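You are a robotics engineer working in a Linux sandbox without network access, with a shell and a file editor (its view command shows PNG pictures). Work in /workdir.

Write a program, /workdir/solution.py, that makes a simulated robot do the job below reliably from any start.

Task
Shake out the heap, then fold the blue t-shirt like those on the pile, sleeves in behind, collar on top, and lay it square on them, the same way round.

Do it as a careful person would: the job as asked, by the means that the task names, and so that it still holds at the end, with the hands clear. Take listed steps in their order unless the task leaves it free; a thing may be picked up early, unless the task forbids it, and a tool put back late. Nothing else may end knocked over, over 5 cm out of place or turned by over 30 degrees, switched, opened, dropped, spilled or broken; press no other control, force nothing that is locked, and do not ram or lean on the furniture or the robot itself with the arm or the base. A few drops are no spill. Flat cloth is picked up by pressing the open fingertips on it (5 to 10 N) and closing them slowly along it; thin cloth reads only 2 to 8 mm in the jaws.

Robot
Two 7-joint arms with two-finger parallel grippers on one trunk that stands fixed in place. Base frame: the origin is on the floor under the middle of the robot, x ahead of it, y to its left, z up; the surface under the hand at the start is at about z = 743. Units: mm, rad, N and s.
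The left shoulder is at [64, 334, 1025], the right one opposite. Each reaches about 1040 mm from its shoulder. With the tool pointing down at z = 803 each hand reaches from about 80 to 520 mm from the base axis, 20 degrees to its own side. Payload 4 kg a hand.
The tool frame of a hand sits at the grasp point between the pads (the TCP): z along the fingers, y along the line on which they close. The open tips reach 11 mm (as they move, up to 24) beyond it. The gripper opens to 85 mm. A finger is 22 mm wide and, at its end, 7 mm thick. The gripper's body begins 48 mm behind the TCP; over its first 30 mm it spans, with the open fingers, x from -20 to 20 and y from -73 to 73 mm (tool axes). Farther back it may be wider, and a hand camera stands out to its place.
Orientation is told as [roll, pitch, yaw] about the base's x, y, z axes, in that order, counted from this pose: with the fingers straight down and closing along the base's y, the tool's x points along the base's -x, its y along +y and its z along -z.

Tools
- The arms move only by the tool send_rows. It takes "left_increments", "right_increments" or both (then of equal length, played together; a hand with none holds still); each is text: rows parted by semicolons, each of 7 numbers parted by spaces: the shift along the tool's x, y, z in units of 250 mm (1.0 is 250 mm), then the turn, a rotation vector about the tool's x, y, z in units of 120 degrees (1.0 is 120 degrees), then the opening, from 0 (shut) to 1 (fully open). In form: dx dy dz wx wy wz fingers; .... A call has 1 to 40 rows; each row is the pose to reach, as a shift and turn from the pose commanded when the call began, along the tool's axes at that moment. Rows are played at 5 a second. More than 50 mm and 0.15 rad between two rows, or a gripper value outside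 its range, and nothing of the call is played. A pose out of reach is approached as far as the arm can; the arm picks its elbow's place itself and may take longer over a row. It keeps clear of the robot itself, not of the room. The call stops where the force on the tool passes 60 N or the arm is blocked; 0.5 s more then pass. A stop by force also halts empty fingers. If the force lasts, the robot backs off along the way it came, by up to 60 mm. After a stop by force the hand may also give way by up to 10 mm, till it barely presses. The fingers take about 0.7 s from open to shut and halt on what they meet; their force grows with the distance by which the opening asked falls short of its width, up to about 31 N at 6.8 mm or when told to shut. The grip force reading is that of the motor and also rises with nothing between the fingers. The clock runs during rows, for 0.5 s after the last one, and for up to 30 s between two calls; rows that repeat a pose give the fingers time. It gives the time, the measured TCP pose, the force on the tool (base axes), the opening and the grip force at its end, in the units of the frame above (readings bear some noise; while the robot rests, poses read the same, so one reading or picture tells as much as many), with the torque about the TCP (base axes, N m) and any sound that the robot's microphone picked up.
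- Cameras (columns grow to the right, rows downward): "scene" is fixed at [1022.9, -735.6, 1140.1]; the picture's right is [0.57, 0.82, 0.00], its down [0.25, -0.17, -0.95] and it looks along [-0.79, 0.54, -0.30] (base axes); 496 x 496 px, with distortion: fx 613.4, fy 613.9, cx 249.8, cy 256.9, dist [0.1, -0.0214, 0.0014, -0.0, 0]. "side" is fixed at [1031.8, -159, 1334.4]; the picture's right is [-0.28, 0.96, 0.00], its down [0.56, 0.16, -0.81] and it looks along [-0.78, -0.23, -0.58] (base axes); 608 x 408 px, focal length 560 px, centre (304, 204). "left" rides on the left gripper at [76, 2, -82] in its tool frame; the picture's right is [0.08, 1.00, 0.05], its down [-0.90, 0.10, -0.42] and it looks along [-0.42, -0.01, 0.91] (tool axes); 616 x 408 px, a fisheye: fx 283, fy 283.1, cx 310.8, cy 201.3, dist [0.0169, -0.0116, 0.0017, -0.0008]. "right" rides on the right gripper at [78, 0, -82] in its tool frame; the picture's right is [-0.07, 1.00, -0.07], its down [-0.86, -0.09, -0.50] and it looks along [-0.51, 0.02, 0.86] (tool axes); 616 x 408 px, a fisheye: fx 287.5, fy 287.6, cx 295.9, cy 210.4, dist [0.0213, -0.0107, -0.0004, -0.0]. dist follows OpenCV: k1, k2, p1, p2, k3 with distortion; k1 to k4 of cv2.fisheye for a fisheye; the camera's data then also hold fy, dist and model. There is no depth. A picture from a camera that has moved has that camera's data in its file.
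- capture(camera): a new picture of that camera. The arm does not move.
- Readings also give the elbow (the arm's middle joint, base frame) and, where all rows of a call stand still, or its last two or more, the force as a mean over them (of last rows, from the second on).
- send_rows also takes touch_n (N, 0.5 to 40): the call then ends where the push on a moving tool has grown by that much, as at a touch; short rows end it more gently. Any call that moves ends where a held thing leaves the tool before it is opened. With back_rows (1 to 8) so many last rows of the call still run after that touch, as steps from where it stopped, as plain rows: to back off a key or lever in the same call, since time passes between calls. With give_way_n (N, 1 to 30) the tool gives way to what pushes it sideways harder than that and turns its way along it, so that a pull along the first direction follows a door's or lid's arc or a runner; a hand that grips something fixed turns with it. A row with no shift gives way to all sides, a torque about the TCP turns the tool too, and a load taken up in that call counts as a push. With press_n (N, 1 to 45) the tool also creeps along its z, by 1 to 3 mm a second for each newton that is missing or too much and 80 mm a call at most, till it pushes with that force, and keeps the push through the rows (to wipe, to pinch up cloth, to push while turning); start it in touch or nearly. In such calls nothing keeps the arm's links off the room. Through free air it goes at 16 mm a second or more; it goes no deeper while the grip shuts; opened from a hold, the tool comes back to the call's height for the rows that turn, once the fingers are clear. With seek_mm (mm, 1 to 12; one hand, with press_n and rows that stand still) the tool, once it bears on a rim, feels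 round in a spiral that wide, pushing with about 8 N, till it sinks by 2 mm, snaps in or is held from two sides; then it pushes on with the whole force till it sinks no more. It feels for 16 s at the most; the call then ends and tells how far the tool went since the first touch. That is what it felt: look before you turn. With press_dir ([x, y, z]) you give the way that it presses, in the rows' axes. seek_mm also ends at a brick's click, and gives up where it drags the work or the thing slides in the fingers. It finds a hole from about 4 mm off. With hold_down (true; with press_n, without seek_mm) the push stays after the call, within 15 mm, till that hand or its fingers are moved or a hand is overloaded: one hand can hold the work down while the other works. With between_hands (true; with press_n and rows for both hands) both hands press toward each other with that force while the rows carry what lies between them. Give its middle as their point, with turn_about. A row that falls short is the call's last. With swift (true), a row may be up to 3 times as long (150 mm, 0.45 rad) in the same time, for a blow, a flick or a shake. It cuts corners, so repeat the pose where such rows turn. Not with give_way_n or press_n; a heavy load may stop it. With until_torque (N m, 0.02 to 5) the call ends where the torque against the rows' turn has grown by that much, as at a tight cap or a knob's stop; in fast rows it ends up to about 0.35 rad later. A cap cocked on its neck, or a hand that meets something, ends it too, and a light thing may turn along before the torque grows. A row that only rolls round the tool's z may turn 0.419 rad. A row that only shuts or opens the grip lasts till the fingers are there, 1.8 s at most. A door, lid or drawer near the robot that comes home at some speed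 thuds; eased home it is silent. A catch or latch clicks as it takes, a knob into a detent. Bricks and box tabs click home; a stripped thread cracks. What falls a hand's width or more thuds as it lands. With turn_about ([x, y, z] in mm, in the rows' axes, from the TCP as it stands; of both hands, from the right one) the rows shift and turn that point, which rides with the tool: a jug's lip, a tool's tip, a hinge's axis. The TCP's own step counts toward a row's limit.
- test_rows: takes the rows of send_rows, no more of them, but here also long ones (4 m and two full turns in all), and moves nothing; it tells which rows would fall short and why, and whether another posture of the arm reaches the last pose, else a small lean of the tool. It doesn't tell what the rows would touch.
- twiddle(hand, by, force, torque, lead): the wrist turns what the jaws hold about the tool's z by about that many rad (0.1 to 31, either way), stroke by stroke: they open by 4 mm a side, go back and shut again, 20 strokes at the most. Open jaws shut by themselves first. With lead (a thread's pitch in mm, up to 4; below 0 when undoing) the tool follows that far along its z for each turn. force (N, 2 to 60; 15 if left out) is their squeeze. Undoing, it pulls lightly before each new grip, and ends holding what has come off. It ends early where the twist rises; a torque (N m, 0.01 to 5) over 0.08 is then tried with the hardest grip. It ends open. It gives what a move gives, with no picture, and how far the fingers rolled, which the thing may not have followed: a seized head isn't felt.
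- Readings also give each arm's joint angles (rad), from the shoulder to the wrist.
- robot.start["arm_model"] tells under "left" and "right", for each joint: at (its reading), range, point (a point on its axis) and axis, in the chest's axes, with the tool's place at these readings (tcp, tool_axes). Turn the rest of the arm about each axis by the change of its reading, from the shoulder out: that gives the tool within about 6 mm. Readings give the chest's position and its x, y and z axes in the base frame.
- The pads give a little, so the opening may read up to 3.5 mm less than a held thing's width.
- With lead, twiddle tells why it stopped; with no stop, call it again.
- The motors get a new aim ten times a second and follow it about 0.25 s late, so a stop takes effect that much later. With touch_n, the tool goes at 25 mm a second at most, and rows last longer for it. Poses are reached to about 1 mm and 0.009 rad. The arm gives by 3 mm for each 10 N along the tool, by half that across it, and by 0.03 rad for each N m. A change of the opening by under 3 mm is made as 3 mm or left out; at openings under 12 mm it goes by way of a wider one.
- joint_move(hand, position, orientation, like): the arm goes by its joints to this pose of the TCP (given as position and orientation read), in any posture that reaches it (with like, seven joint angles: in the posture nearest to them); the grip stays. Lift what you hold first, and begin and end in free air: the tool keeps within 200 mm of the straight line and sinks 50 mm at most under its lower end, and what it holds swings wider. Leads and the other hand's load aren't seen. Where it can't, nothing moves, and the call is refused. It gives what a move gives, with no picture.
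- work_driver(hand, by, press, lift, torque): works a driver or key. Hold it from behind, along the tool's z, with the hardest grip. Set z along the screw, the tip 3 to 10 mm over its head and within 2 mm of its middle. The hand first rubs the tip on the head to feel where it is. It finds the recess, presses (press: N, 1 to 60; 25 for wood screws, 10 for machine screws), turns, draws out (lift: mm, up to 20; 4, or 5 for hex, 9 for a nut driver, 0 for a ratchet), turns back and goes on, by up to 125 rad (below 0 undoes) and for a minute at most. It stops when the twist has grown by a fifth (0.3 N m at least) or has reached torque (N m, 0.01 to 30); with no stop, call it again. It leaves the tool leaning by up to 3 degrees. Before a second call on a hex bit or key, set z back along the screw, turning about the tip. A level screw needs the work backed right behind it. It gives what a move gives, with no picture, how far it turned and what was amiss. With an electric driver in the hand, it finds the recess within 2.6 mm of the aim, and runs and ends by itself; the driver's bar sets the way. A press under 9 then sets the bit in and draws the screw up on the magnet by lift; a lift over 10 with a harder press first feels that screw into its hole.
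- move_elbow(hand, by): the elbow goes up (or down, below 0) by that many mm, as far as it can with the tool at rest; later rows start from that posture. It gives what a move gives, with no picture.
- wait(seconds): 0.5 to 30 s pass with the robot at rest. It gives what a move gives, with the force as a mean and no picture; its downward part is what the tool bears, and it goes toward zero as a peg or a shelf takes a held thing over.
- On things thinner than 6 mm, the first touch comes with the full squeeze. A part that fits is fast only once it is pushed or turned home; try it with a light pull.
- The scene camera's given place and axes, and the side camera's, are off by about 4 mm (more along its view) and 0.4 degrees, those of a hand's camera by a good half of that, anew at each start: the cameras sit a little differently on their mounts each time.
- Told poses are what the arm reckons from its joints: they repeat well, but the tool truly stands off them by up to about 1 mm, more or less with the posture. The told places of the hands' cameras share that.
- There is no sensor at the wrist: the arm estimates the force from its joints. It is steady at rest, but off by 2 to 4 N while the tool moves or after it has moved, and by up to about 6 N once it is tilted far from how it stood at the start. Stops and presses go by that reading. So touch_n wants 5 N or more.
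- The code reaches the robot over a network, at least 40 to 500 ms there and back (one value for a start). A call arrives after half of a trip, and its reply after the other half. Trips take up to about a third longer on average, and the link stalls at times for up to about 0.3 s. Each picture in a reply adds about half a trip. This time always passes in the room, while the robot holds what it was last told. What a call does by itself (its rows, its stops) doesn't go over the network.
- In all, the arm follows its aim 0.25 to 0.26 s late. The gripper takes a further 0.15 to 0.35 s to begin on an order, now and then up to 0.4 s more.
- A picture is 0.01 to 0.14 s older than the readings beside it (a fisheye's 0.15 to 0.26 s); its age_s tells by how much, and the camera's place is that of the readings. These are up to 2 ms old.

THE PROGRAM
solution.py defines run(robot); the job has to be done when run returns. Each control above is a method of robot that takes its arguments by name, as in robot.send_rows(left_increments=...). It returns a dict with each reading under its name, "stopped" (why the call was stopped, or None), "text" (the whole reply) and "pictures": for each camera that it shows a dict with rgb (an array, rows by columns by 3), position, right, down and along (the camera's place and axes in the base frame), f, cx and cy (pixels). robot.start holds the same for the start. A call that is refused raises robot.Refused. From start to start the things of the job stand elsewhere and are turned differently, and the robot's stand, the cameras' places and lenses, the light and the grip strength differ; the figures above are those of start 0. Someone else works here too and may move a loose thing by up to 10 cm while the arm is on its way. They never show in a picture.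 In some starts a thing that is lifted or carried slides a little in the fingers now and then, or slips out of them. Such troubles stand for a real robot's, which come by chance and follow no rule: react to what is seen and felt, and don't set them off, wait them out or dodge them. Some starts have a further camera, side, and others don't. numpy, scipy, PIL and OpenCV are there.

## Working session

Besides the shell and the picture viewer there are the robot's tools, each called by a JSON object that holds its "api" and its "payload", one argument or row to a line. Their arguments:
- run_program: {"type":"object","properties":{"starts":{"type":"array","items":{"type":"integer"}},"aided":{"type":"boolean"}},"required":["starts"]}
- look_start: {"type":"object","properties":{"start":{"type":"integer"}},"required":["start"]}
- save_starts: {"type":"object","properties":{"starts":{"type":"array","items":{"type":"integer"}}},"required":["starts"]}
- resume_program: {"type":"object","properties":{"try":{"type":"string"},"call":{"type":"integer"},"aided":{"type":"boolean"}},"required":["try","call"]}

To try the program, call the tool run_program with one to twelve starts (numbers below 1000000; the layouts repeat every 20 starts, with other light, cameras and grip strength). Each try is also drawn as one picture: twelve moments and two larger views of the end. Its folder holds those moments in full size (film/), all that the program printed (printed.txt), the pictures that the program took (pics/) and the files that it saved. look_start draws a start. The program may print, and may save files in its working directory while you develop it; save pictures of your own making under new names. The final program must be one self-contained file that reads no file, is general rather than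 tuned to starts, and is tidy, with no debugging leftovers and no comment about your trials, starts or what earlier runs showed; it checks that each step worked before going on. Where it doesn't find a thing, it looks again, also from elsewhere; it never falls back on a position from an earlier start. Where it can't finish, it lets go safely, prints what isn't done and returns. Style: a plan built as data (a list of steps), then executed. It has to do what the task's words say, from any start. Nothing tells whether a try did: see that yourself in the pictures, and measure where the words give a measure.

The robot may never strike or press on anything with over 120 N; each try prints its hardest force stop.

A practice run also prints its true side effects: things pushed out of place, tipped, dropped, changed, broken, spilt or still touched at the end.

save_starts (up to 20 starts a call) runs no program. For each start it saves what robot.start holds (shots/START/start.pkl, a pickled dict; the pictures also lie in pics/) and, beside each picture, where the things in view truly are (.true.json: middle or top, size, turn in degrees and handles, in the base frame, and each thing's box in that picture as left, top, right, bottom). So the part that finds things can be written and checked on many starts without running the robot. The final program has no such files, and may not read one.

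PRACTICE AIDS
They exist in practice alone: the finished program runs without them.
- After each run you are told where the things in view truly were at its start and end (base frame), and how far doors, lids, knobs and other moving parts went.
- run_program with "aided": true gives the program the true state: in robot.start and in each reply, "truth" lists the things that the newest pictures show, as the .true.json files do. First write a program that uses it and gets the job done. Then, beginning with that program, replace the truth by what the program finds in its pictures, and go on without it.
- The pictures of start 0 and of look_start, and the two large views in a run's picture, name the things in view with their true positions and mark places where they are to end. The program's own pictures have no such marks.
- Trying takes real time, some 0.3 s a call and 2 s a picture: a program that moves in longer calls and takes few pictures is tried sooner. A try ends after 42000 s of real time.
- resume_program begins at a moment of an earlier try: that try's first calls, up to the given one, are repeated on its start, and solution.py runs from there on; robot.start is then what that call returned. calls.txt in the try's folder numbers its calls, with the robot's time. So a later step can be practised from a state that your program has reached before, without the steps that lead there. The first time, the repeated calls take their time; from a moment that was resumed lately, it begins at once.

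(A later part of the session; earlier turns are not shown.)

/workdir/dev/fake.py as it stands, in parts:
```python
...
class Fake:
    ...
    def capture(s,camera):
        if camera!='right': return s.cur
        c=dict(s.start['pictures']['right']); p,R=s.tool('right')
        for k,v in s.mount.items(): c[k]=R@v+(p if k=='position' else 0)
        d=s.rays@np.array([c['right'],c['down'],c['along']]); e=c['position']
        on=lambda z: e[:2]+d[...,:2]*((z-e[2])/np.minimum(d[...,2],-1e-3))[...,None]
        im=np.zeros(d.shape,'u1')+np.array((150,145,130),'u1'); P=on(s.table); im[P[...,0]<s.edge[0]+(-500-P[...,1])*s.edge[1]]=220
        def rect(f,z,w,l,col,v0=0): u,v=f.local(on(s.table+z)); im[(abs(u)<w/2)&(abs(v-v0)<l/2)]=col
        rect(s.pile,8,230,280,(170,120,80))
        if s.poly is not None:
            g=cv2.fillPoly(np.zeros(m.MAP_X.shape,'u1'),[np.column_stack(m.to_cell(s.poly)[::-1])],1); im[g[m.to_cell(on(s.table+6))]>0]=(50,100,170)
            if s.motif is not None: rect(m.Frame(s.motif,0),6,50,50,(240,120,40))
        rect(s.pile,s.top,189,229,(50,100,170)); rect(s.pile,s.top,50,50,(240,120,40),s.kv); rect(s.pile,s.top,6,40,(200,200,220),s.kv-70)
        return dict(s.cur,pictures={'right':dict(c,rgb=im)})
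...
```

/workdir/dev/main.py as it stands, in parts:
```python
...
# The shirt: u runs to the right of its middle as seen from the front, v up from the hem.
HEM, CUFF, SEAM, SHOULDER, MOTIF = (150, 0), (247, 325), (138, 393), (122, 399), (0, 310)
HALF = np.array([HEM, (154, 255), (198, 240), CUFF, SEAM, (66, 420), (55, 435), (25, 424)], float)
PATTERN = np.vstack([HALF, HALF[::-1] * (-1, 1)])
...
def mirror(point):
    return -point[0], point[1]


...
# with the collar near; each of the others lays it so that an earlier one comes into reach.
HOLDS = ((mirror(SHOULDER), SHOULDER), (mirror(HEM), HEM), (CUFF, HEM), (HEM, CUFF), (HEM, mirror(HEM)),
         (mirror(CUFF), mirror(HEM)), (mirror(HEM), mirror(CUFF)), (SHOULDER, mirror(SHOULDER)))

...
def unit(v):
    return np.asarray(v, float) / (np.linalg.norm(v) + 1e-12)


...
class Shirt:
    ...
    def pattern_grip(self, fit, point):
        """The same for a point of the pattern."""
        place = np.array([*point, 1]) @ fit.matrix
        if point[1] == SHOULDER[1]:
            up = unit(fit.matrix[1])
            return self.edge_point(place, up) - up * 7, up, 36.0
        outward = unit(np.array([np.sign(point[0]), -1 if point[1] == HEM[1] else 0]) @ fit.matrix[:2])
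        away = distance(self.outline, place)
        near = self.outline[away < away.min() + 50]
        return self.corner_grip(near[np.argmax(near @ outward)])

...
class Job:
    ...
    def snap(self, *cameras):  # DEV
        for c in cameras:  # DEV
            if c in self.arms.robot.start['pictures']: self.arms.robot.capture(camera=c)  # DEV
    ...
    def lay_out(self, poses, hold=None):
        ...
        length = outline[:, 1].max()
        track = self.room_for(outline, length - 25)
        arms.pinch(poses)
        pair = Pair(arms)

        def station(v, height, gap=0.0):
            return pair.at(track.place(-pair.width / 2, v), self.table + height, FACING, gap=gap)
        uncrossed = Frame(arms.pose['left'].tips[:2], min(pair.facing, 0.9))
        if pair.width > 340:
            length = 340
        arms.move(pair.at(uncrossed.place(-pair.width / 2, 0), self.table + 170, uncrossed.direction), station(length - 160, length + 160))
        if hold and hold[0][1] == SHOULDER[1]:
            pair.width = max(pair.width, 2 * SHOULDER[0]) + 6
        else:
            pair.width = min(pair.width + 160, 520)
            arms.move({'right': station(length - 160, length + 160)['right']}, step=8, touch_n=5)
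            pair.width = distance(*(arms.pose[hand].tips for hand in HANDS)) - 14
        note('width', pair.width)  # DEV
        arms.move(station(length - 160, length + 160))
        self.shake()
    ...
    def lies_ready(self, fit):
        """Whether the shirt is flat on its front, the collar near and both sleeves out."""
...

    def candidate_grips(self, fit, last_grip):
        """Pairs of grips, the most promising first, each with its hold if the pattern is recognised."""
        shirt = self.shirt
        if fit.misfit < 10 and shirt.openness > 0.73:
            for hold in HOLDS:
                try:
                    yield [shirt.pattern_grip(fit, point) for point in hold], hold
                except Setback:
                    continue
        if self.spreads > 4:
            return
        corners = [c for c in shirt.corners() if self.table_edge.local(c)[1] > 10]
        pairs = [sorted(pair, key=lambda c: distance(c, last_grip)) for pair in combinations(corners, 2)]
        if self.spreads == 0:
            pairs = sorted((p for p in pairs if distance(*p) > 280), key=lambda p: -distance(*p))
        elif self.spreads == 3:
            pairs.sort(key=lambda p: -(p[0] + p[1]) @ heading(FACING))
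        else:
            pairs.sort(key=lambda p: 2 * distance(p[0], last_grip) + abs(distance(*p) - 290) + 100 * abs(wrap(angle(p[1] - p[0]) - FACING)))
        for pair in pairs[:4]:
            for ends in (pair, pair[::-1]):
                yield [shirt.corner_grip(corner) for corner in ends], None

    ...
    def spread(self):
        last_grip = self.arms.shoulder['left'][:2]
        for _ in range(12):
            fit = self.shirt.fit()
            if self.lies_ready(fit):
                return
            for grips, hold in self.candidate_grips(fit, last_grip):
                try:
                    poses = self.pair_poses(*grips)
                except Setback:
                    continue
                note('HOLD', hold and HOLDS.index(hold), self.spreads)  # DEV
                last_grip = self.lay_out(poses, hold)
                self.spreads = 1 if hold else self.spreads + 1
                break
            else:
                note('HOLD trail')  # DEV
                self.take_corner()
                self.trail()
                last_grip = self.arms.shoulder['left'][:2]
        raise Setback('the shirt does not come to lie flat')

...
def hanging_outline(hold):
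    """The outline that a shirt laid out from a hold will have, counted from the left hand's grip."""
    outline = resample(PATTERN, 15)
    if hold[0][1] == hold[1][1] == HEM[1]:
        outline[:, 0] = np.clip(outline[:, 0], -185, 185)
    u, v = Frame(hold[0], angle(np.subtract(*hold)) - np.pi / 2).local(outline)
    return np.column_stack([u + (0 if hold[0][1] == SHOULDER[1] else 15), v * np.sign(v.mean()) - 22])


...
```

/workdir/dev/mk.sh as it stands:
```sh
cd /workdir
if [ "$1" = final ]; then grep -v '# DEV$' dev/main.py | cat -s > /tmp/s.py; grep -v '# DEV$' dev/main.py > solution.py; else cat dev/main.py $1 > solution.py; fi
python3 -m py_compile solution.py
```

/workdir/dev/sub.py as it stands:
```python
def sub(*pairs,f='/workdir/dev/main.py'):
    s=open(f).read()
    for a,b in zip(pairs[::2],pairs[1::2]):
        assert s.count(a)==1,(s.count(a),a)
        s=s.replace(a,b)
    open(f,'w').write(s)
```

```bash
cd /workdir; sed -i 's/s.top,189,229/s.top,178,212/' dev/fake.py; cd dev; python3 - <<'E'
from sub import sub
sub("*[(round(np.linalg.norm(q.lean), 2), round(q.turn, 2)) for q in poses.values()]","*[f'({np.linalg.norm(q.lean):.2f} {q.turn:.2f})' for q in poses.values()]")
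E
cd ..; sh dev/mk.sh; (python3 dev/fake.py 0 1 2 3 4 5 6 7 8 9 > /tmp/f1.txt 2>&1 &  python3 dev/fake.py 10 11 12 13 14 15 16 17 18 19 > /tmp/f2.txt 2>&1; wait); cat /tmp/f1.txt /tmp/f2.txt | cut -c1-150; for n in $(seq 0 19); do echo $n $(grep -E '^HOLD' /tmp/fk/$n/log.txt | awk '{print $2}') '|' $(grep '^room' /tmp/fk/$n/log.txt | sed -n '1p;2p;$p' | cut -c6-); done
```

```text
0 The shirt lies folded on the pile.
1 Could not spread the shirt on its front: the shirt does not come to lie flat.
Not done: spread the shirt on its front; fold in the first sleeve; fold in the second sleeve; fold the hem up to the collar; turn the shirt over onto 
2 The shirt lies folded on the pile.
3 The shirt lies folded on the pile.
4 The shirt lies folded on the pile.
5 The shirt lies folded on the pile.
6 The shirt lies folded on the pile.
7 The shirt lies folded on the pile.
8 Could not spread the shirt on its front: the shirt does not come to lie flat.
Not done: spread the shirt on its front; fold in the first sleeve; fold in the second sleeve; fold the hem up to the collar; turn the shirt over onto 
9 The shirt lies folded on the pile.
10 The shirt lies folded on the pile.
11 The shirt lies folded on the pile.
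12 The shirt lies folded on the pile.
13 The shirt lies folded on the pile.
14 The shirt lies folded on the pile.
15 Could not spread the shirt on its front: the shirt does not come to lie flat.
Not done: spread the shirt on its front; fold in the first sleeve; fold in the second sleeve; fold the hem up to the collar; turn the shirt over onto 
16 The shirt lies folded on the pile.
17 The shirt lies folded on the pile.
18 The shirt lies folded on the pile.
19 The shirt lies folded on the pile.
0 None None 0 | [ 450. -312.9] 753.26 43.27 [ 355. -427.9] 854.37 15.44 [ 360. -417.9] 840.24 28.35
1 None None 4 4 4 4 4 4 4 4 4 4 | [ 425. -310.] 738.75 25.40 [ 355. -420.] 849.65 31.23 [ 355. -419.8] 849.54 31.38
2 None None 1 0 | [ 480. -287.2] 746.50 48.78 [ 380. -352.2] 824.08 28.98 [ 375. -342.2] 800.20 29.20
3 None None 6 3 1 0 | [ 465. -294.] 746.36 26.45 [ 385. -384.] 849.97 20.05 [ 395. -369.] 835.05 30.38
4 None None 0 | [ 440. -339.] 769.93 36.98 [ 355. -454.] 871.28 29.31 [ 355. -454.1] 861.31 29.82
5 None None 2 0 | [ 480. -334.1] 786.21 39.11 [ 385. -369.1] 838.52 29.98 [ 365. -344.] 793.83 14.23
6 None None 0 | [ 440. -317.] 751.74 44.69 [ 355. -447.] 867.34 29.74 [ 355. -452.1] 860.73 29.20
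7 None None 0 | [ 520. -194.] 698.37 62.52 [ 410. -274.] 806.21 28.45 [ 415. -274.] 793.56 31.21
8 None None 4 4 4 4 4 4 4 4 4 4 | [ 410. -385.] 797.43 37.20 [ 355. -445.] 865.55 26.48 [ 355. -445.] 865.56 25.87
9 None None 1 0 | [ 455. -304.1] 747.97 46.41 [ 355. -384.1] 825.16 26.00 [ 355. -379.] 809.68 27.85
10 None None 3 1 0 | [ 420. -352.1] 772.90 37.10 [ 355. -452.1] 870.91 16.89 [ 355. -432.] 846.51 22.01
11 None None 0 | [ 450. -388.] 819.39 29.51 [ 355. -503.] 907.54 17.53 [ 355. -503.1] 898.95 15.83
12 None None 2 0 | [ 505. -253.] 733.68 51.50 [ 405. -308.] 819.14 28.25 [ 405. -293.] 794.76 27.25
13 None None 0 | [ 415. -405.] 817.67 32.08 [ 355. -485.] 893.53 19.68 [ 355. -479.9] 880.63 23.01
14 None None 0 | [ 465. -338.1] 781.56 18.38 [ 385. -433.1] 879.18 18.03 [ 380. -413.1] 850.41 17.60
15 None None 4 4 4 4 4 4 4 4 4 4 | [ 505. -249.8] 731.23 52.72 [ 405. -299.8] 814.80 27.78 [ 405. -300.] 814.89 27.06
16 None None 3 1 0 | [ 505. -295.] 769.25 30.12 [ 415. -385.] 873.87 11.06 [ 425. -365.] 855.53 18.45
17 None None 3 1 0 | [ 490. -310.] 772.42 39.66 [ 390. -395.] 859.71 13.70 [ 395. -375.2] 837.95 18.89
18 None None 0 | [ 465. -302.9] 752.24 46.49 [ 365. -352.9] 813.26 26.92 [ 360. -358.] 799.50 24.41
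19 None None 2 0 | [ 475. -283.1] 741.02 46.10 [ 370. -368.1] 826.54 24.88 [ 370. -368.1] 813.62 29.97
```

```bash
cd /workdir/dev; python3 - <<'E'
from sub import sub
sub("""HEM, CUFF, SEAM, SHOULDER, MOTIF = (150, 0), (247, 325), (138, 393), (122, 399), (0, 310)
HALF = np.array([HEM, (154, 255), (198, 240), CUFF, SEAM,""","""HEM, SEAM, SHOULDER, MOTIF = (150, 0), (138, 393), (122, 399), (0, 310)
HALF = np.array([HEM, (154, 255), (198, 240), (247, 325), SEAM,""",
"""HOLDS = ((mirror(SHOULDER), SHOULDER), (mirror(HEM), HEM), (CUFF, HEM), (HEM, CUFF), (HEM, mirror(HEM)),
         (mirror(CUFF), mirror(HEM)), (mirror(HEM), mirror(CUFF)), (SHOULDER, mirror(SHOULDER)))""",
"""HOLDS = ((mirror(SHOULDER), SHOULDER), (mirror(HEM), HEM), (SHOULDER, HEM), (HEM, SHOULDER), (HEM, mirror(HEM)),
         (mirror(SHOULDER), mirror(HEM)), (mirror(HEM), mirror(SHOULDER)), (SHOULDER, mirror(SHOULDER)))""",
"unit(np.array([np.sign(point[0]), -1 if point[1] == HEM[1] else 0]) @ fit.matrix[:2])","unit(np.array([np.sign(point[0]), -1]) @ fit.matrix[:2])",
"""        if pair.width > 340:
            length = 340
""","""        if pair.width > 340:
            length = min(length, 340)
""",
"if hold and hold[0][1] == SHOULDER[1]:","if hold and hold[0][1] == hold[1][1] == SHOULDER[1]:",
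"""    if hold[0][1] == hold[1][1] == HEM[1]:
        outline[:, 0]""","""    if HEM[1] in (hold[0][1], hold[1][1]):
        outline[:, 0]""",
"def candidate_grips(self, fit, last_grip):","def candidate_grips(self, fit, last_grip, used):",
"""            for hold in HOLDS:
                try:""","""            for hold in HOLDS:
                if used[-1] == hold and (hold != HOLDS[0] or used[-2] == hold):
                    continue
                try:""",
"""        last_grip = self.arms.shoulder['left'][:2]
        for _ in range(12):""","""        last_grip, used = self.arms.shoulder['left'][:2], [None]
        for _ in range(12):""",
"self.candidate_grips(fit, last_grip):","self.candidate_grips(fit, last_grip, used):",
"""                self.spreads = 1 if hold else self.spreads + 1
""","""                self.spreads = 1 if hold else self.spreads + 1
                used.append(hold)
""",
"""        for _ in range(12):
            fit = self.shirt.fit()
            if self.lies_ready(fit):
                return
""","""        for _ in range(12):
            fit = self.shirt.fit()
            if self.lies_ready(fit):
                return
            if _ >= 7: break  # DEV
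""")
E
cd ..; sh dev/mk.sh; (python3 dev/fake.py 1 2 3 4 5 > /tmp/f1.txt 2>&1 &  python3 dev/fake.py 8 10 11 15 16 > /tmp/f2.txt 2>&1; wait); cat /tmp/f1.txt /tmp/f2.txt | cut -c1-150; for n in 1 2 3 4 5 8 10 11 15 16; do echo $n $(grep -E '^HOLD' /tmp/fk/$n/log.txt | awk '{print $2}') '|' $(grep '^pair' /tmp/fk/$n/log.txt | tail -n +3 | sed 's/.*\] //'); done; grep -c '^  ' /tmp/fk/11/log.txt; tail -3 /tmp/fk/11/log.txt
```

```text
1 The shirt lies folded on the pile.
2 The shirt lies folded on the pile.
3 The shirt lies folded on the pile.
4 The shirt lies folded on the pile.
5 The shirt lies folded on the pile.
8 The shirt lies folded on the pile.
10 The shirt lies folded on the pile.
11 The shirt lies folded on the pile.
15 The shirt lies folded on the pile.
16 The shirt lies folded on the pile.
1 None None 2 0 | -63.70 (0.44 -0.88) (0.00 -0.28) -57.46 (0.28 -0.21) (0.00 -2.37)
2 None None 1 0 | -64.88 (0.32 -1.29) (0.00 -0.33) 28.80 (0.36 -0.87) (0.24 -0.68)
3 None None 1 0 | 114.92 (0.28 -0.72) (0.00 1.26) 28.59 (0.48 -0.88) (0.24 -0.68)
4 None None 2 0 | 34.86 (0.40 -0.41) (0.20 -0.23) -57.47 (0.24 -0.22) (0.00 0.37)
5 None None 2 0 | 120.86 (0.20 -1.07) (0.00 1.27) -57.07 (0.24 -0.21) (0.00 0.38)
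8 None None 2 0 | -63.77 (0.52 -0.88) (0.00 -0.28) -57.07 (0.28 -0.21) (0.00 -2.37)
10 None None 1 0 | 114.93 (0.44 -0.91) (0.00 1.26) 28.59 (0.52 -0.88) (0.20 -0.88)
11 None None 2 0 | 35.01 (0.52 -0.61) (0.24 -0.42) -57.46 (0.40 -0.41) (0.00 -2.37)
15 None None 2 0 | -63.69 (0.36 -0.88) (0.00 -0.28) -57.44 (0.12 -0.02) (0.00 0.57)
16 None None 1 0 | -65.44 (0.44 -1.10) (0.00 -0.33) 28.58 (0.52 -0.68) (0.36 -0.68)
120
  331 R29 l[463, 294, 1039] e0 F0.0 w85.0 J2.5 r[533, -310, 1069] e0 F0.0 w85.0 J-2.4 
pile [ 573.  -147.9] -8.13 177.39 211.05 828.53 [ 0.  -2.8]
motif 0.31 -2.70 -2.86 [0.3 0.1] -0.14
```

```bash
cd /workdir/dev; python3 - <<'E'
from sub import sub
sub("MOST_SETBACKS = 1  # DEV","MOST_SETBACKS = 3  # DEV",
"""job.snap('scene', 'side')  # DEV
""","""job.snap('scene', 'side')  # DEV
            if 'straight' in str(trouble) or 'size' in str(trouble): index += 1; continue  # DEV
            if index > 2 or 'lie flat' in str(trouble): setbacks = 99  # DEV
""")
E
cd ..; sh dev/mk.sh
```

```text
(no output)
```

{"api": "run_program", "payload": {
  "starts": [20,21,22,23,24,25,26,28,30,31,33,36],
  "aided": true
}}

```text
start 20: the program ran to its end; ended at 20 s after 18 calls; force stops 0; side effects: none; picture: runs/016_start20/film.png
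truly, at the start (base frame, mm): blue t-shirt middle [583.0, -373.0, 770.0], its own corners (two of the hem, then the upper outer ends) [[632.0, -416.0, 744.0], [644.0, -325.0, 744.0], [629.0, -288.0, 744.0], [587.0, -466.0, 744.0]], the middle of its top edge [503.0, -310.0, 744.0], 20% lying open; folded blue t-shirt middle [521.0, -49.0, 782.0], turned -111.0 degrees; folded blue t-shirt middle [527.0, -47.0, 761.0], turned -113.0 degrees; pile board middle [525.0, -48.0, 747.0], turned -112.0 degrees
truly, at the end (base frame, mm): blue t-shirt middle [583.0, -373.0, 770.0], its own corners (two of the hem, then the upper outer ends) [[632.0, -416.0, 744.0], [644.0, -325.0, 744.0], [629.0, -288.0, 744.0], [587.0, -466.0, 744.0]], the middle of its top edge [503.0, -310.0, 744.0], 20% lying open; folded blue t-shirt middle [521.0, -49.0, 782.0], turned -111.0 degrees; folded blue t-shirt middle [527.0, -47.0, 761.0], turned -113.0 degrees; pile board middle [525.0, -48.0, 747.0], turned -112.0 degrees
Could not find the pile and the table: a move was cut short.
While letting go: a move was cut short.
While letting go: a move was cut short.
While letting go: a move was cut short.
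Could not find the pile and the table: a move was cut short.
While letting go: a move was cut short.
While letting go: a move was cut short.
While letting go: a move was cut short.
Could not find the pile and the table: a move was cut short.
While letting go: a move was cut short.
While letting go: a move was cut short.
While letting go: a move was cut short.
Not done: find the pile and the table; shake out the heap; spread the shirt on its front; fold in the first sleeve; fold in the second sleeve; fold the hem up to the collar; turn the shirt over onto the pile; smooth it and see that it lies square.

start 21: the program ran to its end; ended at 348 s after 177 calls; force stops 0; side effects: none; picture: runs/016_start21/film.png
truly, at the start (base frame, mm): blue t-shirt middle [537.0, -413.0, 763.0], its own corners (two of the hem, then the upper outer ends) [[505.0, -470.0, 737.0], [596.0, -462.0, 737.0], [629.0, -439.0, 736.0], [447.0, -437.0, 736.0]], the middle of its top edge [580.0, -321.0, 737.0], 20% lying open; folded blue t-shirt middle [578.0, -69.0, 774.0], turned -60.0 degrees; folded blue t-shirt middle [583.0, -67.0, 753.0], turned -62.0 degrees; pile board middle [580.0, -65.0, 739.0], turned -61.0 degrees
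truly, at the end (base frame, mm): blue t-shirt middle [497.0, -595.0, 744.0], its own corners (two of the hem, then the upper outer ends) [[582.0, -532.0, 752.0], [334.0, -404.0, 745.0], [599.0, -432.0, 736.0], [534.0, -831.0, 763.0]], the middle of its top edge [639.0, -669.0, 742.0], 56% lying open
Could not spread the shirt on its front: the shirt does not come to lie flat.
Not done: spread the shirt on its front; fold in the first sleeve; fold in the second sleeve; fold the hem up to the collar; turn the shirt over onto the pile; smooth it and see that it lies square.

start 22: the program ran to its end; ended at 415 s after 185 calls; force stops 0; side effects: none; picture: runs/016_start22/film.png
truly, at the start (base frame, mm): blue t-shirt middle [566.0, -388.0, 761.0], its own corners (two of the hem, then the upper outer ends) [[555.0, -453.0, 735.0], [638.0, -415.0, 735.0], [662.0, -382.0, 734.0], [489.0, -441.0, 734.0]], the middle of its top edge [577.0, -287.0, 735.0], 20% lying open; folded blue t-shirt middle [555.0, -16.0, 773.0], turned -78.0 degrees; folded blue t-shirt middle [564.0, -6.0, 751.0], turned -80.0 degrees; pile board middle [558.0, -12.0, 737.0], turned -79.0 degrees
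truly, at the end (base frame, mm): blue t-shirt middle [570.0, -388.0, 738.0], its own corners (two of the hem, then the upper outer ends) [[710.0, -154.0, 736.0], [781.0, -429.0, 747.0], [565.0, -497.0, 751.0], [398.0, -229.0, 734.0]], the middle of its top edge [400.0, -470.0, 736.0], 89% lying open; folded blue t-shirt middle [555.0, -16.0, 773.0], turned -78.0 degrees; folded blue t-shirt middle [564.0, -6.0, 751.0], turned -80.0 degrees; pile board middle [558.0, -12.0, 737.0], turned -79.0 degrees
Could not spread the shirt on its front: the shirt does not come to lie flat.
Not done: spread the shirt on its front; fold in the first sleeve; fold in the second sleeve; fold the hem up to the collar; turn the shirt over onto the pile; smooth it and see that it lies square.

start 23: the program ran to its end; ended at 414 s after 183 calls; force stops 0; side effects: none; picture: runs/016_start23/film.png
truly, at the start (base frame, mm): blue t-shirt middle [595.0, -310.0, 775.0], its own corners (two of the hem, then the upper outer ends) [[620.0, -249.0, 749.0], [530.0, -268.0, 749.0], [500.0, -295.0, 749.0], [681.0, -275.0, 749.0]], the middle of its top edge [563.0, -406.0, 749.0], 20% lying open; folded blue t-shirt middle [594.0, -33.0, 787.0], turned -54.0 degrees; folded blue t-shirt middle [599.0, -31.0, 765.0], turned -55.0 degrees; pile board middle [596.0, -29.0, 751.0], turned -54.0 degrees
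truly, at the end (base frame, mm): blue t-shirt middle [583.0, -397.0, 754.0], its own corners (two of the hem, then the upper outer ends) [[730.0, -171.0, 751.0], [823.0, -444.0, 766.0], [581.0, -649.0, 762.0], [476.0, -265.0, 763.0]], the middle of its top edge [405.0, -463.0, 750.0], 87% lying open; folded blue t-shirt middle [594.0, -33.0, 787.0], turned -54.0 degrees
Could not spread the shirt on its front: the shirt does not come to lie flat.
Not done: spread the shirt on its front; fold in the first sleeve; fold in the second sleeve; fold the hem up to the collar; turn the shirt over onto the pile; smooth it and see that it lies square.

start 24: the program ran to its end; ended at 881 s after 398 calls; force stops 0; side effects: none; picture: runs/016_start24/film.png
truly, at the start (base frame, mm): blue t-shirt middle [545.0, -377.0, 758.0], its own corners (two of the hem, then the upper outer ends) [[564.0, -315.0, 732.0], [476.0, -342.0, 732.0], [449.0, -372.0, 732.0], [628.0, -335.0, 732.0]], the middle of its top edge [522.0, -477.0, 732.0], 20% lying open; folded blue t-shirt middle [541.0, -91.0, 770.0], turned -94.0 degrees; folded blue t-shirt middle [549.0, -93.0, 749.0], turned -95.0 degrees; pile board middle [545.0, -89.0, 735.0], turned -95.0 degrees
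truly, at the end (base frame, mm): blue t-shirt middle [607.0, -481.0, 739.0], its own corners (two of the hem, then the upper outer ends) [[376.0, -485.0, 732.0], [478.0, -693.0, 736.0], [746.0, -474.0, 757.0], [607.0, -347.0, 734.0]], the middle of its top edge [786.0, -423.0, 734.0], 74% lying open
Could not spread the shirt on its front: a move was cut short.
While letting go: a move was cut short.
While letting go: a move was cut short.
While letting go: a move was cut short.
Could not spread the shirt on its front: a move was cut short.
While letting go: a move was cut short.
While letting go: a move was cut short.
While letting go: a move was cut short.
Could not spread the shirt on its front: the shirt does not come to lie flat.
Not done: spread the shirt on its front; fold in the first sleeve; fold in the second sleeve; fold the hem up to the collar; turn the shirt over onto the pile; smooth it and see that it lies square.

start 25: the program ran to its end; ended at 17 s after 18 calls; force stops 0; side effects: none; picture: runs/016_start25/film.png
truly, at the start (base frame, mm): blue t-shirt middle [576.0, -355.0, 760.0], its own corners (two of the hem, then the upper outer ends) [[580.0, -289.0, 734.0], [501.0, -336.0, 734.0], [481.0, -371.0, 733.0], [647.0, -295.0, 733.0]], the middle of its top edge [576.0, -457.0, 734.0], 20% lying open; folded blue t-shirt middle [536.0, -59.0, 771.0], turned -62.0 degrees; folded blue t-shirt middle [542.0, -57.0, 750.0], turned -64.0 degrees; pile board middle [538.0, -54.0, 736.0], turned -63.0 degrees
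truly, at the end (base frame, mm): blue t-shirt middle [576.0, -355.0, 760.0], its own corners (two of the hem, then the upper outer ends) [[580.0, -289.0, 734.0], [501.0, -336.0, 734.0], [481.0, -371.0, 733.0], [647.0, -295.0, 733.0]], the middle of its top edge [576.0, -457.0, 734.0], 20% lying open; folded blue t-shirt middle [536.0, -59.0, 771.0], turned -62.0 degrees; folded blue t-shirt middle [542.0, -57.0, 750.0], turned -64.0 degrees
Could not find the pile and the table: a move was cut short.
While letting go: a move was cut short.
While letting go: a move was cut short.
While letting go: a move was cut short.
Could not find the pile and the table: a move was cut short.
While letting go: a move was cut short.
While letting go: a move was cut short.
While letting go: a move was cut short.
Could not find the pile and the table: a move was cut short.
While letting go: a move was cut short.
While letting go: a move was cut short.
While letting go: a move was cut short.
Not done: find the pile and the table; shake out the heap; spread the shirt on its front; fold in the first sleeve; fold in the second sleeve; fold the hem up to the collar; turn the shirt over onto the pile; smooth it and see that it lies square.

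start 26: the program ran to its end; ended at 18 s after 18 calls; force stops 0; side effects: none; picture: runs/016_start26/film.png
truly, at the start (base frame, mm): blue t-shirt middle [561.0, -424.0, 765.0], its own corners (two of the hem, then the upper outer ends) [[623.0, -402.0, 739.0], [549.0, -348.0, 739.0], [509.0, -343.0, 738.0], [645.0, -465.0, 738.0]], the middle of its top edge [468.0, -464.0, 739.0], 20% lying open; folded blue t-shirt middle [556.0, -69.0, 776.0], turned -103.0 degrees; folded blue t-shirt middle [563.0, -74.0, 755.0], turned -105.0 degrees; pile board middle [561.0, -67.0, 741.0], turned -104.0 degrees
truly, at the end (base frame, mm): blue t-shirt middle [561.0, -424.0, 765.0], its own corners (two of the hem, then the upper outer ends) [[623.0, -402.0, 739.0], [549.0, -348.0, 739.0], [509.0, -343.0, 738.0], [645.0, -465.0, 738.0]], the middle of its top edge [468.0, -464.0, 739.0], 20% lying open; folded blue t-shirt middle [556.0, -69.0, 776.0], turned -103.0 degrees; folded blue t-shirt middle [563.0, -74.0, 755.0], turned -105.0 degrees; pile board middle [561.0, -67.0, 741.0], turned -104.0 degrees
Could not find the pile and the table: a move was cut short.
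While letting go: a move was cut short.
While letting go: a move was cut short.
While letting go: a move was cut short.
Could not find the pile and the table: a move was cut short.
While letting go: a move was cut short.
While letting go: a move was cut short.
While letting go: a move was cut short.
Could not find the pile and the table: a move was cut short.
While letting go: a move was cut short.
While letting go: a move was cut short.
While letting go: a move was cut short.
Not done: find the pile and the table; shake out the heap; spread the shirt on its front; fold in the first sleeve; fold in the second sleeve; fold the hem up to the collar; turn the shirt over onto the pile; smooth it and see that it lies square.

start 28: the program ran to its end; ended at 272 s after 136 calls; force stops 0; side effects: kite tee is still touched; picture: runs/016_start28/film.png
truly, at the start (base frame, mm): blue t-shirt middle [525.0, -437.0, 768.0], its own corners (two of the hem, then the upper outer ends) [[518.0, -502.0, 742.0], [599.0, -459.0, 742.0], [620.0, -425.0, 742.0], [451.0, -494.0, 742.0]], the middle of its top edge [529.0, -335.0, 742.0], 20% lying open; folded blue t-shirt middle [573.0, -104.0, 780.0], turned -76.0 degrees; folded blue t-shirt middle [581.0, -97.0, 759.0], turned -78.0 degrees; pile board middle [576.0, -100.0, 745.0], turned -77.0 degrees
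truly, at the end (base frame, mm): blue t-shirt middle [482.0, -617.0, 757.0], its own corners (two of the hem, then the upper outer ends) [[543.0, -853.0, 742.0], [652.0, -692.0, 742.0], [491.0, -518.0, 770.0], [574.0, -572.0, 742.0]], the middle of its top edge [345.0, -468.0, 742.0], 43% lying open; folded blue t-shirt middle [573.0, -104.0, 780.0], turned -76.0 degrees; folded blue t-shirt middle [581.0, -97.0, 759.0], turned -78.0 degrees; pile board middle [576.0, -100.0, 745.0], turned -77.0 degrees
Could not spread the shirt on its front: a move was cut short.
While letting go: a move was cut short.
While letting go: a move was cut short.
While letting go: a move was cut short.
Could not spread the shirt on its front: a move was cut short.
While letting go: a move was cut short.
While letting go: a move was cut short.
While letting go: a move was cut short.
Could not spread the shirt on its front: a move was cut short.
While letting go: a move was cut short.
While letting go: a move was cut short.
While letting go: a move was cut short.
Not done: spread the shirt on its front; fold in the first sleeve; fold in the second sleeve; fold the hem up to the collar; turn the shirt over onto the pile; smooth it and see that it lies square.

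start 30: the program ran to its end; ended at 465 s after 203 calls; force stops 0; side effects: none; picture: runs/016_start30/film.png
truly, at the start (base frame, mm): blue t-shirt middle [516.0, -454.0, 777.0], its own corners (two of the hem, then the upper outer ends) [[516.0, -519.0, 751.0], [592.0, -468.0, 751.0], [610.0, -431.0, 751.0], [449.0, -519.0, 751.0]], the middle of its top edge [509.0, -352.0, 751.0], 20% lying open; folded blue t-shirt middle [478.0, -99.0, 789.0], turned -97.0 degrees; folded blue t-shirt middle [485.0, -101.0, 767.0], turned -99.0 degrees; pile board middle [482.0, -97.0, 753.0], turned -98.0 degrees
truly, at the end (base frame, mm): blue t-shirt middle [546.0, -665.0, 755.0], its own corners (two of the hem, then the upper outer ends) [[336.0, -482.0, 753.0], [595.0, -603.0, 751.0], [572.0, -921.0, 764.0], [644.0, -461.0, 751.0]], the middle of its top edge [700.0, -711.0, 751.0], 63% lying open
Could not spread the shirt on its front: the shirt is not in the fingers.
Could not spread the shirt on its front: the shirt does not come to lie flat.
Not done: spread the shirt on its front; fold in the first sleeve; fold in the second sleeve; fold the hem up to the collar; turn the shirt over onto the pile; smooth it and see that it lies square.

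start 31: the program ran to its end; ended at 318 s after 162 calls; force stops 0; side effects: kite tee is still touched; picture: runs/016_start31/film.png
truly, at the start (base frame, mm): blue t-shirt middle [538.0, -435.0, 767.0], its own corners (two of the hem, then the upper outer ends) [[473.0, -428.0, 741.0], [516.0, -509.0, 741.0], [550.0, -530.0, 740.0], [481.0, -361.0, 740.0]], the middle of its top edge [640.0, -439.0, 741.0], 20% lying open; folded blue t-shirt middle [568.0, -150.0, 778.0], turned -97.0 degrees; folded blue t-shirt middle [576.0, -153.0, 757.0], turned -99.0 degrees; pile board middle [573.0, -148.0, 743.0], turned -98.0 degrees
truly, at the end (base frame, mm): blue t-shirt middle [536.0, -719.0, 755.0], its own corners (two of the hem, then the upper outer ends) [[355.0, -526.0, 741.0], [540.0, -639.0, 745.0], [585.0, -957.0, 756.0], [602.0, -656.0, 849.0]], the middle of its top edge [707.0, -747.0, 741.0], 56% lying open
Could not spread the shirt on its front: a move was cut short.
While letting go: a move was cut short.
While letting go: a move was cut short.
While letting go: a move was cut short.
Could not spread the shirt on its front: a move was cut short.
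While letting go: a move was cut short.
While letting go: a move was cut short.
While letting go: a move was cut short.
Could not spread the shirt on its front: a move was cut short.
While letting go: a move was cut short.
While letting go: a move was cut short.
While letting go: a move was cut short.
Not done: spread the shirt on its front; fold in the first sleeve; fold in the second sleeve; fold the hem up to the collar; turn the shirt over onto the pile; smooth it and see that it lies square.

start 33: the program ran to its end; ended at 383 s after 167 calls; force stops 0; side effects: kite tee is still touched; picture: runs/016_start33/film.png
truly, at the start (base frame, mm): blue t-shirt middle [502.0, -464.0, 770.0], its own corners (two of the hem, then the upper outer ends) [[513.0, -399.0, 744.0], [430.0, -437.0, 744.0], [406.0, -470.0, 743.0], [579.0, -411.0, 743.0]], the middle of its top edge [491.0, -565.0, 744.0], 20% lying open; folded blue t-shirt middle [505.0, -153.0, 781.0], turned -83.0 degrees; folded blue t-shirt middle [515.0, -144.0, 760.0], turned -85.0 degrees; pile board middle [509.0, -150.0, 746.0], turned -84.0 degrees
truly, at the end (base frame, mm): blue t-shirt middle [537.0, -680.0, 785.0], its own corners (two of the hem, then the upper outer ends) [[688.0, -773.0, 828.0], [647.0, -742.0, 803.0], [542.0, -565.0, 751.0], [573.0, -693.0, 743.0]], the middle of its top edge [423.0, -540.0, 757.0], 26% lying open; folded blue t-shirt middle [505.0, -153.0, 781.0], turned -83.0 degrees; folded blue t-shirt middle [515.0, -144.0, 760.0], turned -85.0 degrees; pile board middle [509.0, -150.0, 746.0], turned -84.0 degrees
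Could not spread the shirt on its front: the shirt is not in the fingers.
Could not spread the shirt on its front: a move was cut short.
While letting go: a move was cut short.
While letting go: a move was cut short.
While letting go: a move was cut short.
Could not spread the shirt on its front: a move was cut short.
While letting go: a move was cut short.
While letting go: a move was cut short.
While letting go: a move was cut short.
Not done: spread the shirt on its front; fold in the first sleeve; fold in the second sleeve; fold the hem up to the collar; turn the shirt over onto the pile; smooth it and see that it lies square.

start 36: the program ran to its end; ended at 594 s after 281 calls; force stops 0; side effects: none; picture: runs/016_start36/film.png
truly, at the start (base frame, mm): blue t-shirt middle [602.0, -362.0, 768.0], its own corners (two of the hem, then the upper outer ends) [[598.0, -427.0, 742.0], [677.0, -379.0, 742.0], [696.0, -344.0, 741.0], [532.0, -423.0, 741.0]], the middle of its top edge [600.0, -260.0, 742.0], 20% lying open; folded blue t-shirt middle [549.0, -31.0, 780.0], turned -116.0 degrees; folded blue t-shirt middle [554.0, -28.0, 758.0], turned -117.0 degrees; pile board middle [554.0, -30.0, 744.0], turned -116.0 degrees
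truly, at the end (base frame, mm): blue t-shirt middle [588.0, -591.0, 747.0], its own corners (two of the hem, then the upper outer ends) [[370.0, -415.0, 751.0], [643.0, -513.0, 742.0], [633.0, -857.0, 746.0], [676.0, -394.0, 741.0]], the middle of its top edge [737.0, -641.0, 742.0], 60% lying open; folded blue t-shirt middle [549.0, -31.0, 780.0], turned -116.0 degrees; folded blue t-shirt middle [554.0, -28.0, 758.0], turned -117.0 degrees
Could not spread the shirt on its front: the shirt is not in the fingers.
Could not spread the shirt on its front: the shirt does not come to lie flat.
Not done: spread the shirt on its front; fold in the first sleeve; fold in the second sleeve; fold the hem up to the collar; turn the shirt over onto the pile; smooth it and see that it lies square.
```

```bash
cd /workdir; for s in 20 25 26 24 28 31 33; do echo "== $s"; grep -m1 -B3 -A2 'SETBACK a move' runs/016_start$s/log.txt | cut -c1-520; done
```

```text
== 20
STEP find the pile and the table
  4 R3 l[463, 294, 1043] e200 F0.3 w85.1 J3.1 r[423, -721, 1073] e158 F0.1 w85.1 J-3.1 clock: 3.8 left_position: [514.0, 102.0, 1072.8] left_orientation: [0.004, -0.005, -1.15] left_force: [-0.6, -0.3, 0.3] left_torque: [-0.08, 0.06, -0.19] left_gripper_width: 85.1 left_grasp_force: 0.1 left_joint angles: [-0.058, 1.068, -1.894, 1.124, 1.215, 2.044, 3.056] left_elbow: [424.9, 364.8, 1
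SETBACK a move was cut short
  6 R6 l[514, 102, 1162] e106 F0.2 w45.2 J3.1 clock: 6.0 left_position: [512.5, 101.6, 1077.9] left_orientation: [0.004, -0.004, -1.152] left_force: [0.4, -1.0, 0.2] left_torque: [0.06, 0.29, -0.25] left_gripper_width: 45.2 left_grasp_force: 0.1 left_joint angles: [-0.054, 1.059, -1.892, 1.112, 1.208, 2.051, 3.061] left_elbow: [423.0, 363.0, 12
  7 R6 l[513, 102, 1156] e98 F-0.8 w45.2 J3.1 clock: 7.2 left_position: [512.0, 100.9, 1080.2] left_orientation: [0.004, -0.004, -1.152] left_force: [0.5, 0.8, -0.8] left_torque: [-0.27, 0.32, -0.12] left_gripper_width: 45.2 left_grasp_force: 0.0 left_joint angles: [-0.051, 1.054, -1.892, 1.107, 1.206, 2.053, 3.061] left_elbow: [421.9, 362.0, 1
== 25
STEP find the pile and the table
  4 R3 l[463, 295, 1043] e178 F-1.2 w85.2 J3.1 r[423, -721, 1073] e154 F-0.6 w85.2 J-3.1 clock: 3.7 left_position: [415.2, 124.7, 1029.1] left_orientation: [0.002, -0.003, -1.426] left_force: [-0.4, -0.5, -1.2] left_torque: [0.16, -0.13, 0.09] left_gripper_width: 85.2 left_grasp_force: 0.1 left_joint angles: [-0.243, 1.012, -1.885, 1.583, 0.99, 1.826, 3.058] left_elbow: [400.0, 427.9, 1
SETBACK a move was cut short
  5 R5 l[415, 125, 1118] e35 F-0.6 w45.3 J3.1 clock: 5.4 left_position: [413.0, 124.1, 1105.3] left_orientation: [0.002, 0.0, -1.426] left_force: [-0.2, 0.4, -0.6] left_torque: [-0.01, -0.06, -0.05] left_gripper_width: 45.3 left_grasp_force: 0.2 left_joint angles: [-0.162, 0.976, -2.025, 1.384, 0.998, 2.049, 3.061] left_elbow: [398.0, 400.1, 12
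  6 R6 l[413, 124, 1184] e97 F-1.3 w45.3 J3.1 clock: 6.4 left_position: [411.7, 123.5, 1108.6] left_orientation: [0.004, 0.0, -1.426] left_force: [0.0, 0.4, -1.3] left_torque: [0.02, 0.02, -0.11] left_gripper_width: 45.3 left_grasp_force: 0.1 left_joint angles: [-0.159, 0.969, -2.025, 1.377, 0.995, 2.054, 3.061] left_elbow: [397.0, 398.9, 1267.
== 26
STEP find the pile and the table
  4 R3 l[464, 293, 1043] e181 F0.5 w85.0 J3.1 r[423, -721, 1073] e52 F-0.3 w85.0 J-1.2 clock: 4.1 left_position: [415.8, 118.9, 1041.6] left_orientation: [-0.002, -0.002, -1.557] left_force: [2.3, 0.4, 0.5] left_torque: [-0.03, 0.27, 0.1] left_gripper_width: 85.0 left_grasp_force: 0.1 left_joint angles: [-0.131, 1.154, -2.087, 1.539, 1.112, 2.053, 3.061] left_elbow: [437.1, 393.9, 120
SETBACK a move was cut short
  6 R5 l[416, 119, 1131] e102 F-1.1 w45.1 J3.1 clock: 5.6 left_position: [413.5, 117.7, 1050.6] left_orientation: [0.004, -0.007, -1.548] left_force: [1.9, 0.2, -1.1] left_torque: [0.0, 0.26, 0.05] left_gripper_width: 45.1 left_grasp_force: 0.1 left_joint angles: [-0.129, 1.134, -2.093, 1.529, 1.101, 2.053, 3.054] left_elbow: [434.1, 394.0, 1207
  7 R6 l[414, 118, 1129] e95 F-0.3 w45.1 J3.1 clock: 6.6 left_position: [412.3, 117.4, 1056.1] left_orientation: [0.004, -0.007, -1.548] left_force: [2.6, 0.1, -0.3] left_torque: [-0.01, 0.5, -0.01] left_gripper_width: 45.1 left_grasp_force: 0.0 left_joint angles: [-0.127, 1.124, -2.096, 1.517, 1.096, 2.059, 3.056] left_elbow: [431.9, 393.2, 12
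== 24
  304 R2511 l[337, -455, 766] e1 F-0.3 w35.9 J-0.1 r[460, -615, 766] e1 F1.3 w36.3 J-0.1 
  307 R2549 l[337, -455, 731] e2 F2.7 w1.9 J-0.1 r[460, -615, 731] e3 F5.3 w4.4 J-0.1 
  312 R2624 l[545, -344, 1268] e457 F-1.4 w1.9 J-0.5 r[642, -521, 1268] e419 F-0.9 w3.0 J-0.2 clock: 312.2 left_position: [331.2, -445.5, 900.1] left_orientation: [-0.04, 0.456, 2.057] left_force: [-1.8, 1.6, -1.4] left_torque: [-0.21, -0.4, 0.11] left_gripper_width: 1.9 left_grasp_force: 37.1 left_joint angles: [1.107, 1.211, -0.86, 0.543, 1.03, 1.166, -0.487] left_elbow: [241.8, -17.0, 117
SETBACK a move was cut short
  315 R2662 l[337, -454, 974] e71 F0.0 w44.8 J-0.5 clock: 314.8 left_position: [331.8, -445.7, 927.7] left_orientation: [-0.042, 0.482, 2.06] left_force: [-1.5, 0.8, 0.0] left_torque: [-0.08, -0.45, 0.18] left_gripper_width: 44.8 left_grasp_force: 0.1 left_joint angles: [1.105, 1.171, -0.855, 0.555, 1.023, 1.168, -0.49] left_elbow: [240.2, -11.1, 11
  316 R2678 l[337, -454, 1002] e100 F-0.1 w44.8 J-0.5 clock: 315.9 left_position: [331.8, -445.7, 927.5] left_orientation: [-0.042, 0.482, 2.06] left_force: [-1.5, 0.9, -0.1] left_torque: [-0.09, -0.45, 0.18] left_gripper_width: 44.8 left_grasp_force: 0.1 left_joint angles: [1.105, 1.171, -0.855, 0.555, 1.023, 1.168, -0.49] left_elbow: [240.2, -11.1, 1
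== 28
  65 R405 l[355, -508, 775] e2 F0.9 w46.2 J-0.2 r[640, -779, 775] e2 F0.7 w45.1 J-0.0 
  68 R444 l[355, -508, 740] e2 F4.7 w3.3 J-0.2 r[640, -779, 740] e3 F4.1 w4.8 J-0.0 
  73 R532 l[513, -364, 1240] e449 F0.9 w3.3 J-0.7 r[701, -709, 1240] e385 F-0.9 w4.8 J-0.0 clock: 72.9 left_position: [345.9, -496.2, 871.9] left_orientation: [-0.075, 0.647, 2.11] left_force: [-0.4, -0.3, 0.9] left_torque: [0.31, 0.17, -0.03] left_gripper_width: 3.3 left_grasp_force: 35.9 left_joint angles: [1.189, 1.251, -0.616, 0.557, 1.03, 0.913, -0.677] left_elbow: [215.0, -37.0, 115
SETBACK a move was cut short
  75 R564 l[355, -508, 946] e100 F2.3 w45.1 J-0.7 clock: 74.8 left_position: [346.4, -496.7, 871.0] left_orientation: [-0.079, 0.655, 2.108] left_force: [0.1, 0.3, 2.3] left_torque: [0.38, 0.32, -0.12] left_gripper_width: 45.1 left_grasp_force: 0.0 left_joint angles: [1.189, 1.25, -0.609, 0.569, 1.037, 0.902, -0.689] left_elbow: [214.8, -37.1, 1160
  76 R581 l[355, -507, 945] e100 F2.2 w45.1 J-0.7 clock: 75.8 left_position: [346.4, -496.6, 870.9] left_orientation: [-0.079, 0.655, 2.108] left_force: [0.1, 0.3, 2.2] left_torque: [0.36, 0.32, -0.12] left_gripper_width: 45.1 left_grasp_force: 0.0 left_joint angles: [1.189, 1.25, -0.609, 0.569, 1.037, 0.902, -0.689] left_elbow: [214.8, -37.1, 1160
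== 31
  105 R825 l[353, -519, 774] e1 F-1.2 w45.2 J-0.2 r[593, -558, 774] e2 F2.6 w45.2 J1.2 
  108 R874 l[353, -519, 739] e1 F-1.7 w2.4 J-0.2 r[593, -558, 739] e3 F5.4 w3.7 J1.2 
  109 R900 l[576, -383, 1311] e536 F0.2 w2.4 J-0.0 r[693, -596, 1311] e487 F1.1 w3.7 J1.0 clock: 109.2 left_position: [345.1, -507.0, 863.4] left_orientation: [-0.26, 0.599, 1.677] left_force: [-0.5, -1.3, 0.2] left_torque: [0.07, -0.1, 0.03] left_gripper_width: 2.4 left_grasp_force: 36.5 left_joint angles: [1.316, 1.218, 0.075, 0.543, 0.147, 0.764, -0.003] left_elbow: [165.0, -51.0, 117
SETBACK a move was cut short
  110 R921 l[353, -519, 937] e103 F-1.2 w44.9 J-0.0 clock: 110.4 left_position: [345.3, -507.1, 863.0] left_orientation: [-0.265, 0.6, 1.675] left_force: [-0.8, -0.8, -1.2] left_torque: [-0.13, -0.1, 0.05] left_gripper_width: 44.9 left_grasp_force: 0.1 left_joint angles: [1.319, 1.215, 0.082, 0.555, 0.15, 0.752, -0.01] left_elbow: [163.1, -50.9, 1171
  111 R935 l[352, -518, 933] e100 F-1.2 w44.9 J-0.0 clock: 111.4 left_position: [345.5, -506.9, 862.5] left_orientation: [-0.265, 0.6, 1.677] left_force: [-0.9, -0.9, -1.2] left_torque: [-0.11, -0.12, 0.05] left_gripper_width: 44.9 left_grasp_force: 0.1 left_joint angles: [1.319, 1.215, 0.08, 0.555, 0.15, 0.752, -0.01] left_elbow: [163.9, -50.9, 1171
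== 33
  258 R2061 l[353, -500, 777] e2 F1.3 w46.4 J-0.1 r[597, -640, 777] e3 F1.8 w46.4 J1.2 
  261 R2101 l[353, -500, 742] e1 F-0.1 w2.5 J-0.2 r[597, -640, 742] e3 F6.8 w3.2 J1.2 
  266 R2195 l[576, -361, 1314] e512 F-1.7 w2.5 J-0.5 r[711, -608, 1314] e429 F2.1 w3.2 J1.2 clock: 265.7 left_position: [344.7, -488.0, 896.7] left_orientation: [-0.218, 0.605, 1.876] left_force: [-0.4, 3.0, -1.7] left_torque: [-0.51, -0.11, -0.11] left_gripper_width: 2.5 left_grasp_force: 33.8 left_joint angles: [1.194, 1.204, -0.578, 0.565, 0.967, 0.948, -0.457] left_elbow: [210.0, -32.0
SETBACK a move was cut short
  269 R2245 l[354, -499, 970] e95 F-0.8 w45.6 J-0.4 clock: 268.6 left_position: [345.0, -489.1, 903.6] left_orientation: [-0.215, 0.606, 1.88] left_force: [0.6, 3.0, -0.8] left_torque: [-0.38, 0.13, -0.24] left_gripper_width: 45.6 left_grasp_force: 0.1 left_joint angles: [1.197, 1.204, -0.583, 0.541, 0.958, 0.965, -0.44] left_elbow: [209.0, -32.0, 11
  270 R2263 l[353, -499, 975] e100 F-0.8 w45.6 J-0.4 clock: 269.8 left_position: [345.0, -489.1, 903.5] left_orientation: [-0.215, 0.606, 1.88] left_force: [0.6, 3.1, -0.8] left_torque: [-0.39, 0.12, -0.23] left_gripper_width: 45.6 left_grasp_force: 0.0 left_joint angles: [1.197, 1.204, -0.583, 0.541, 0.958, 0.965, -0.44] left_elbow: [209.0, -32.0, 11
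```

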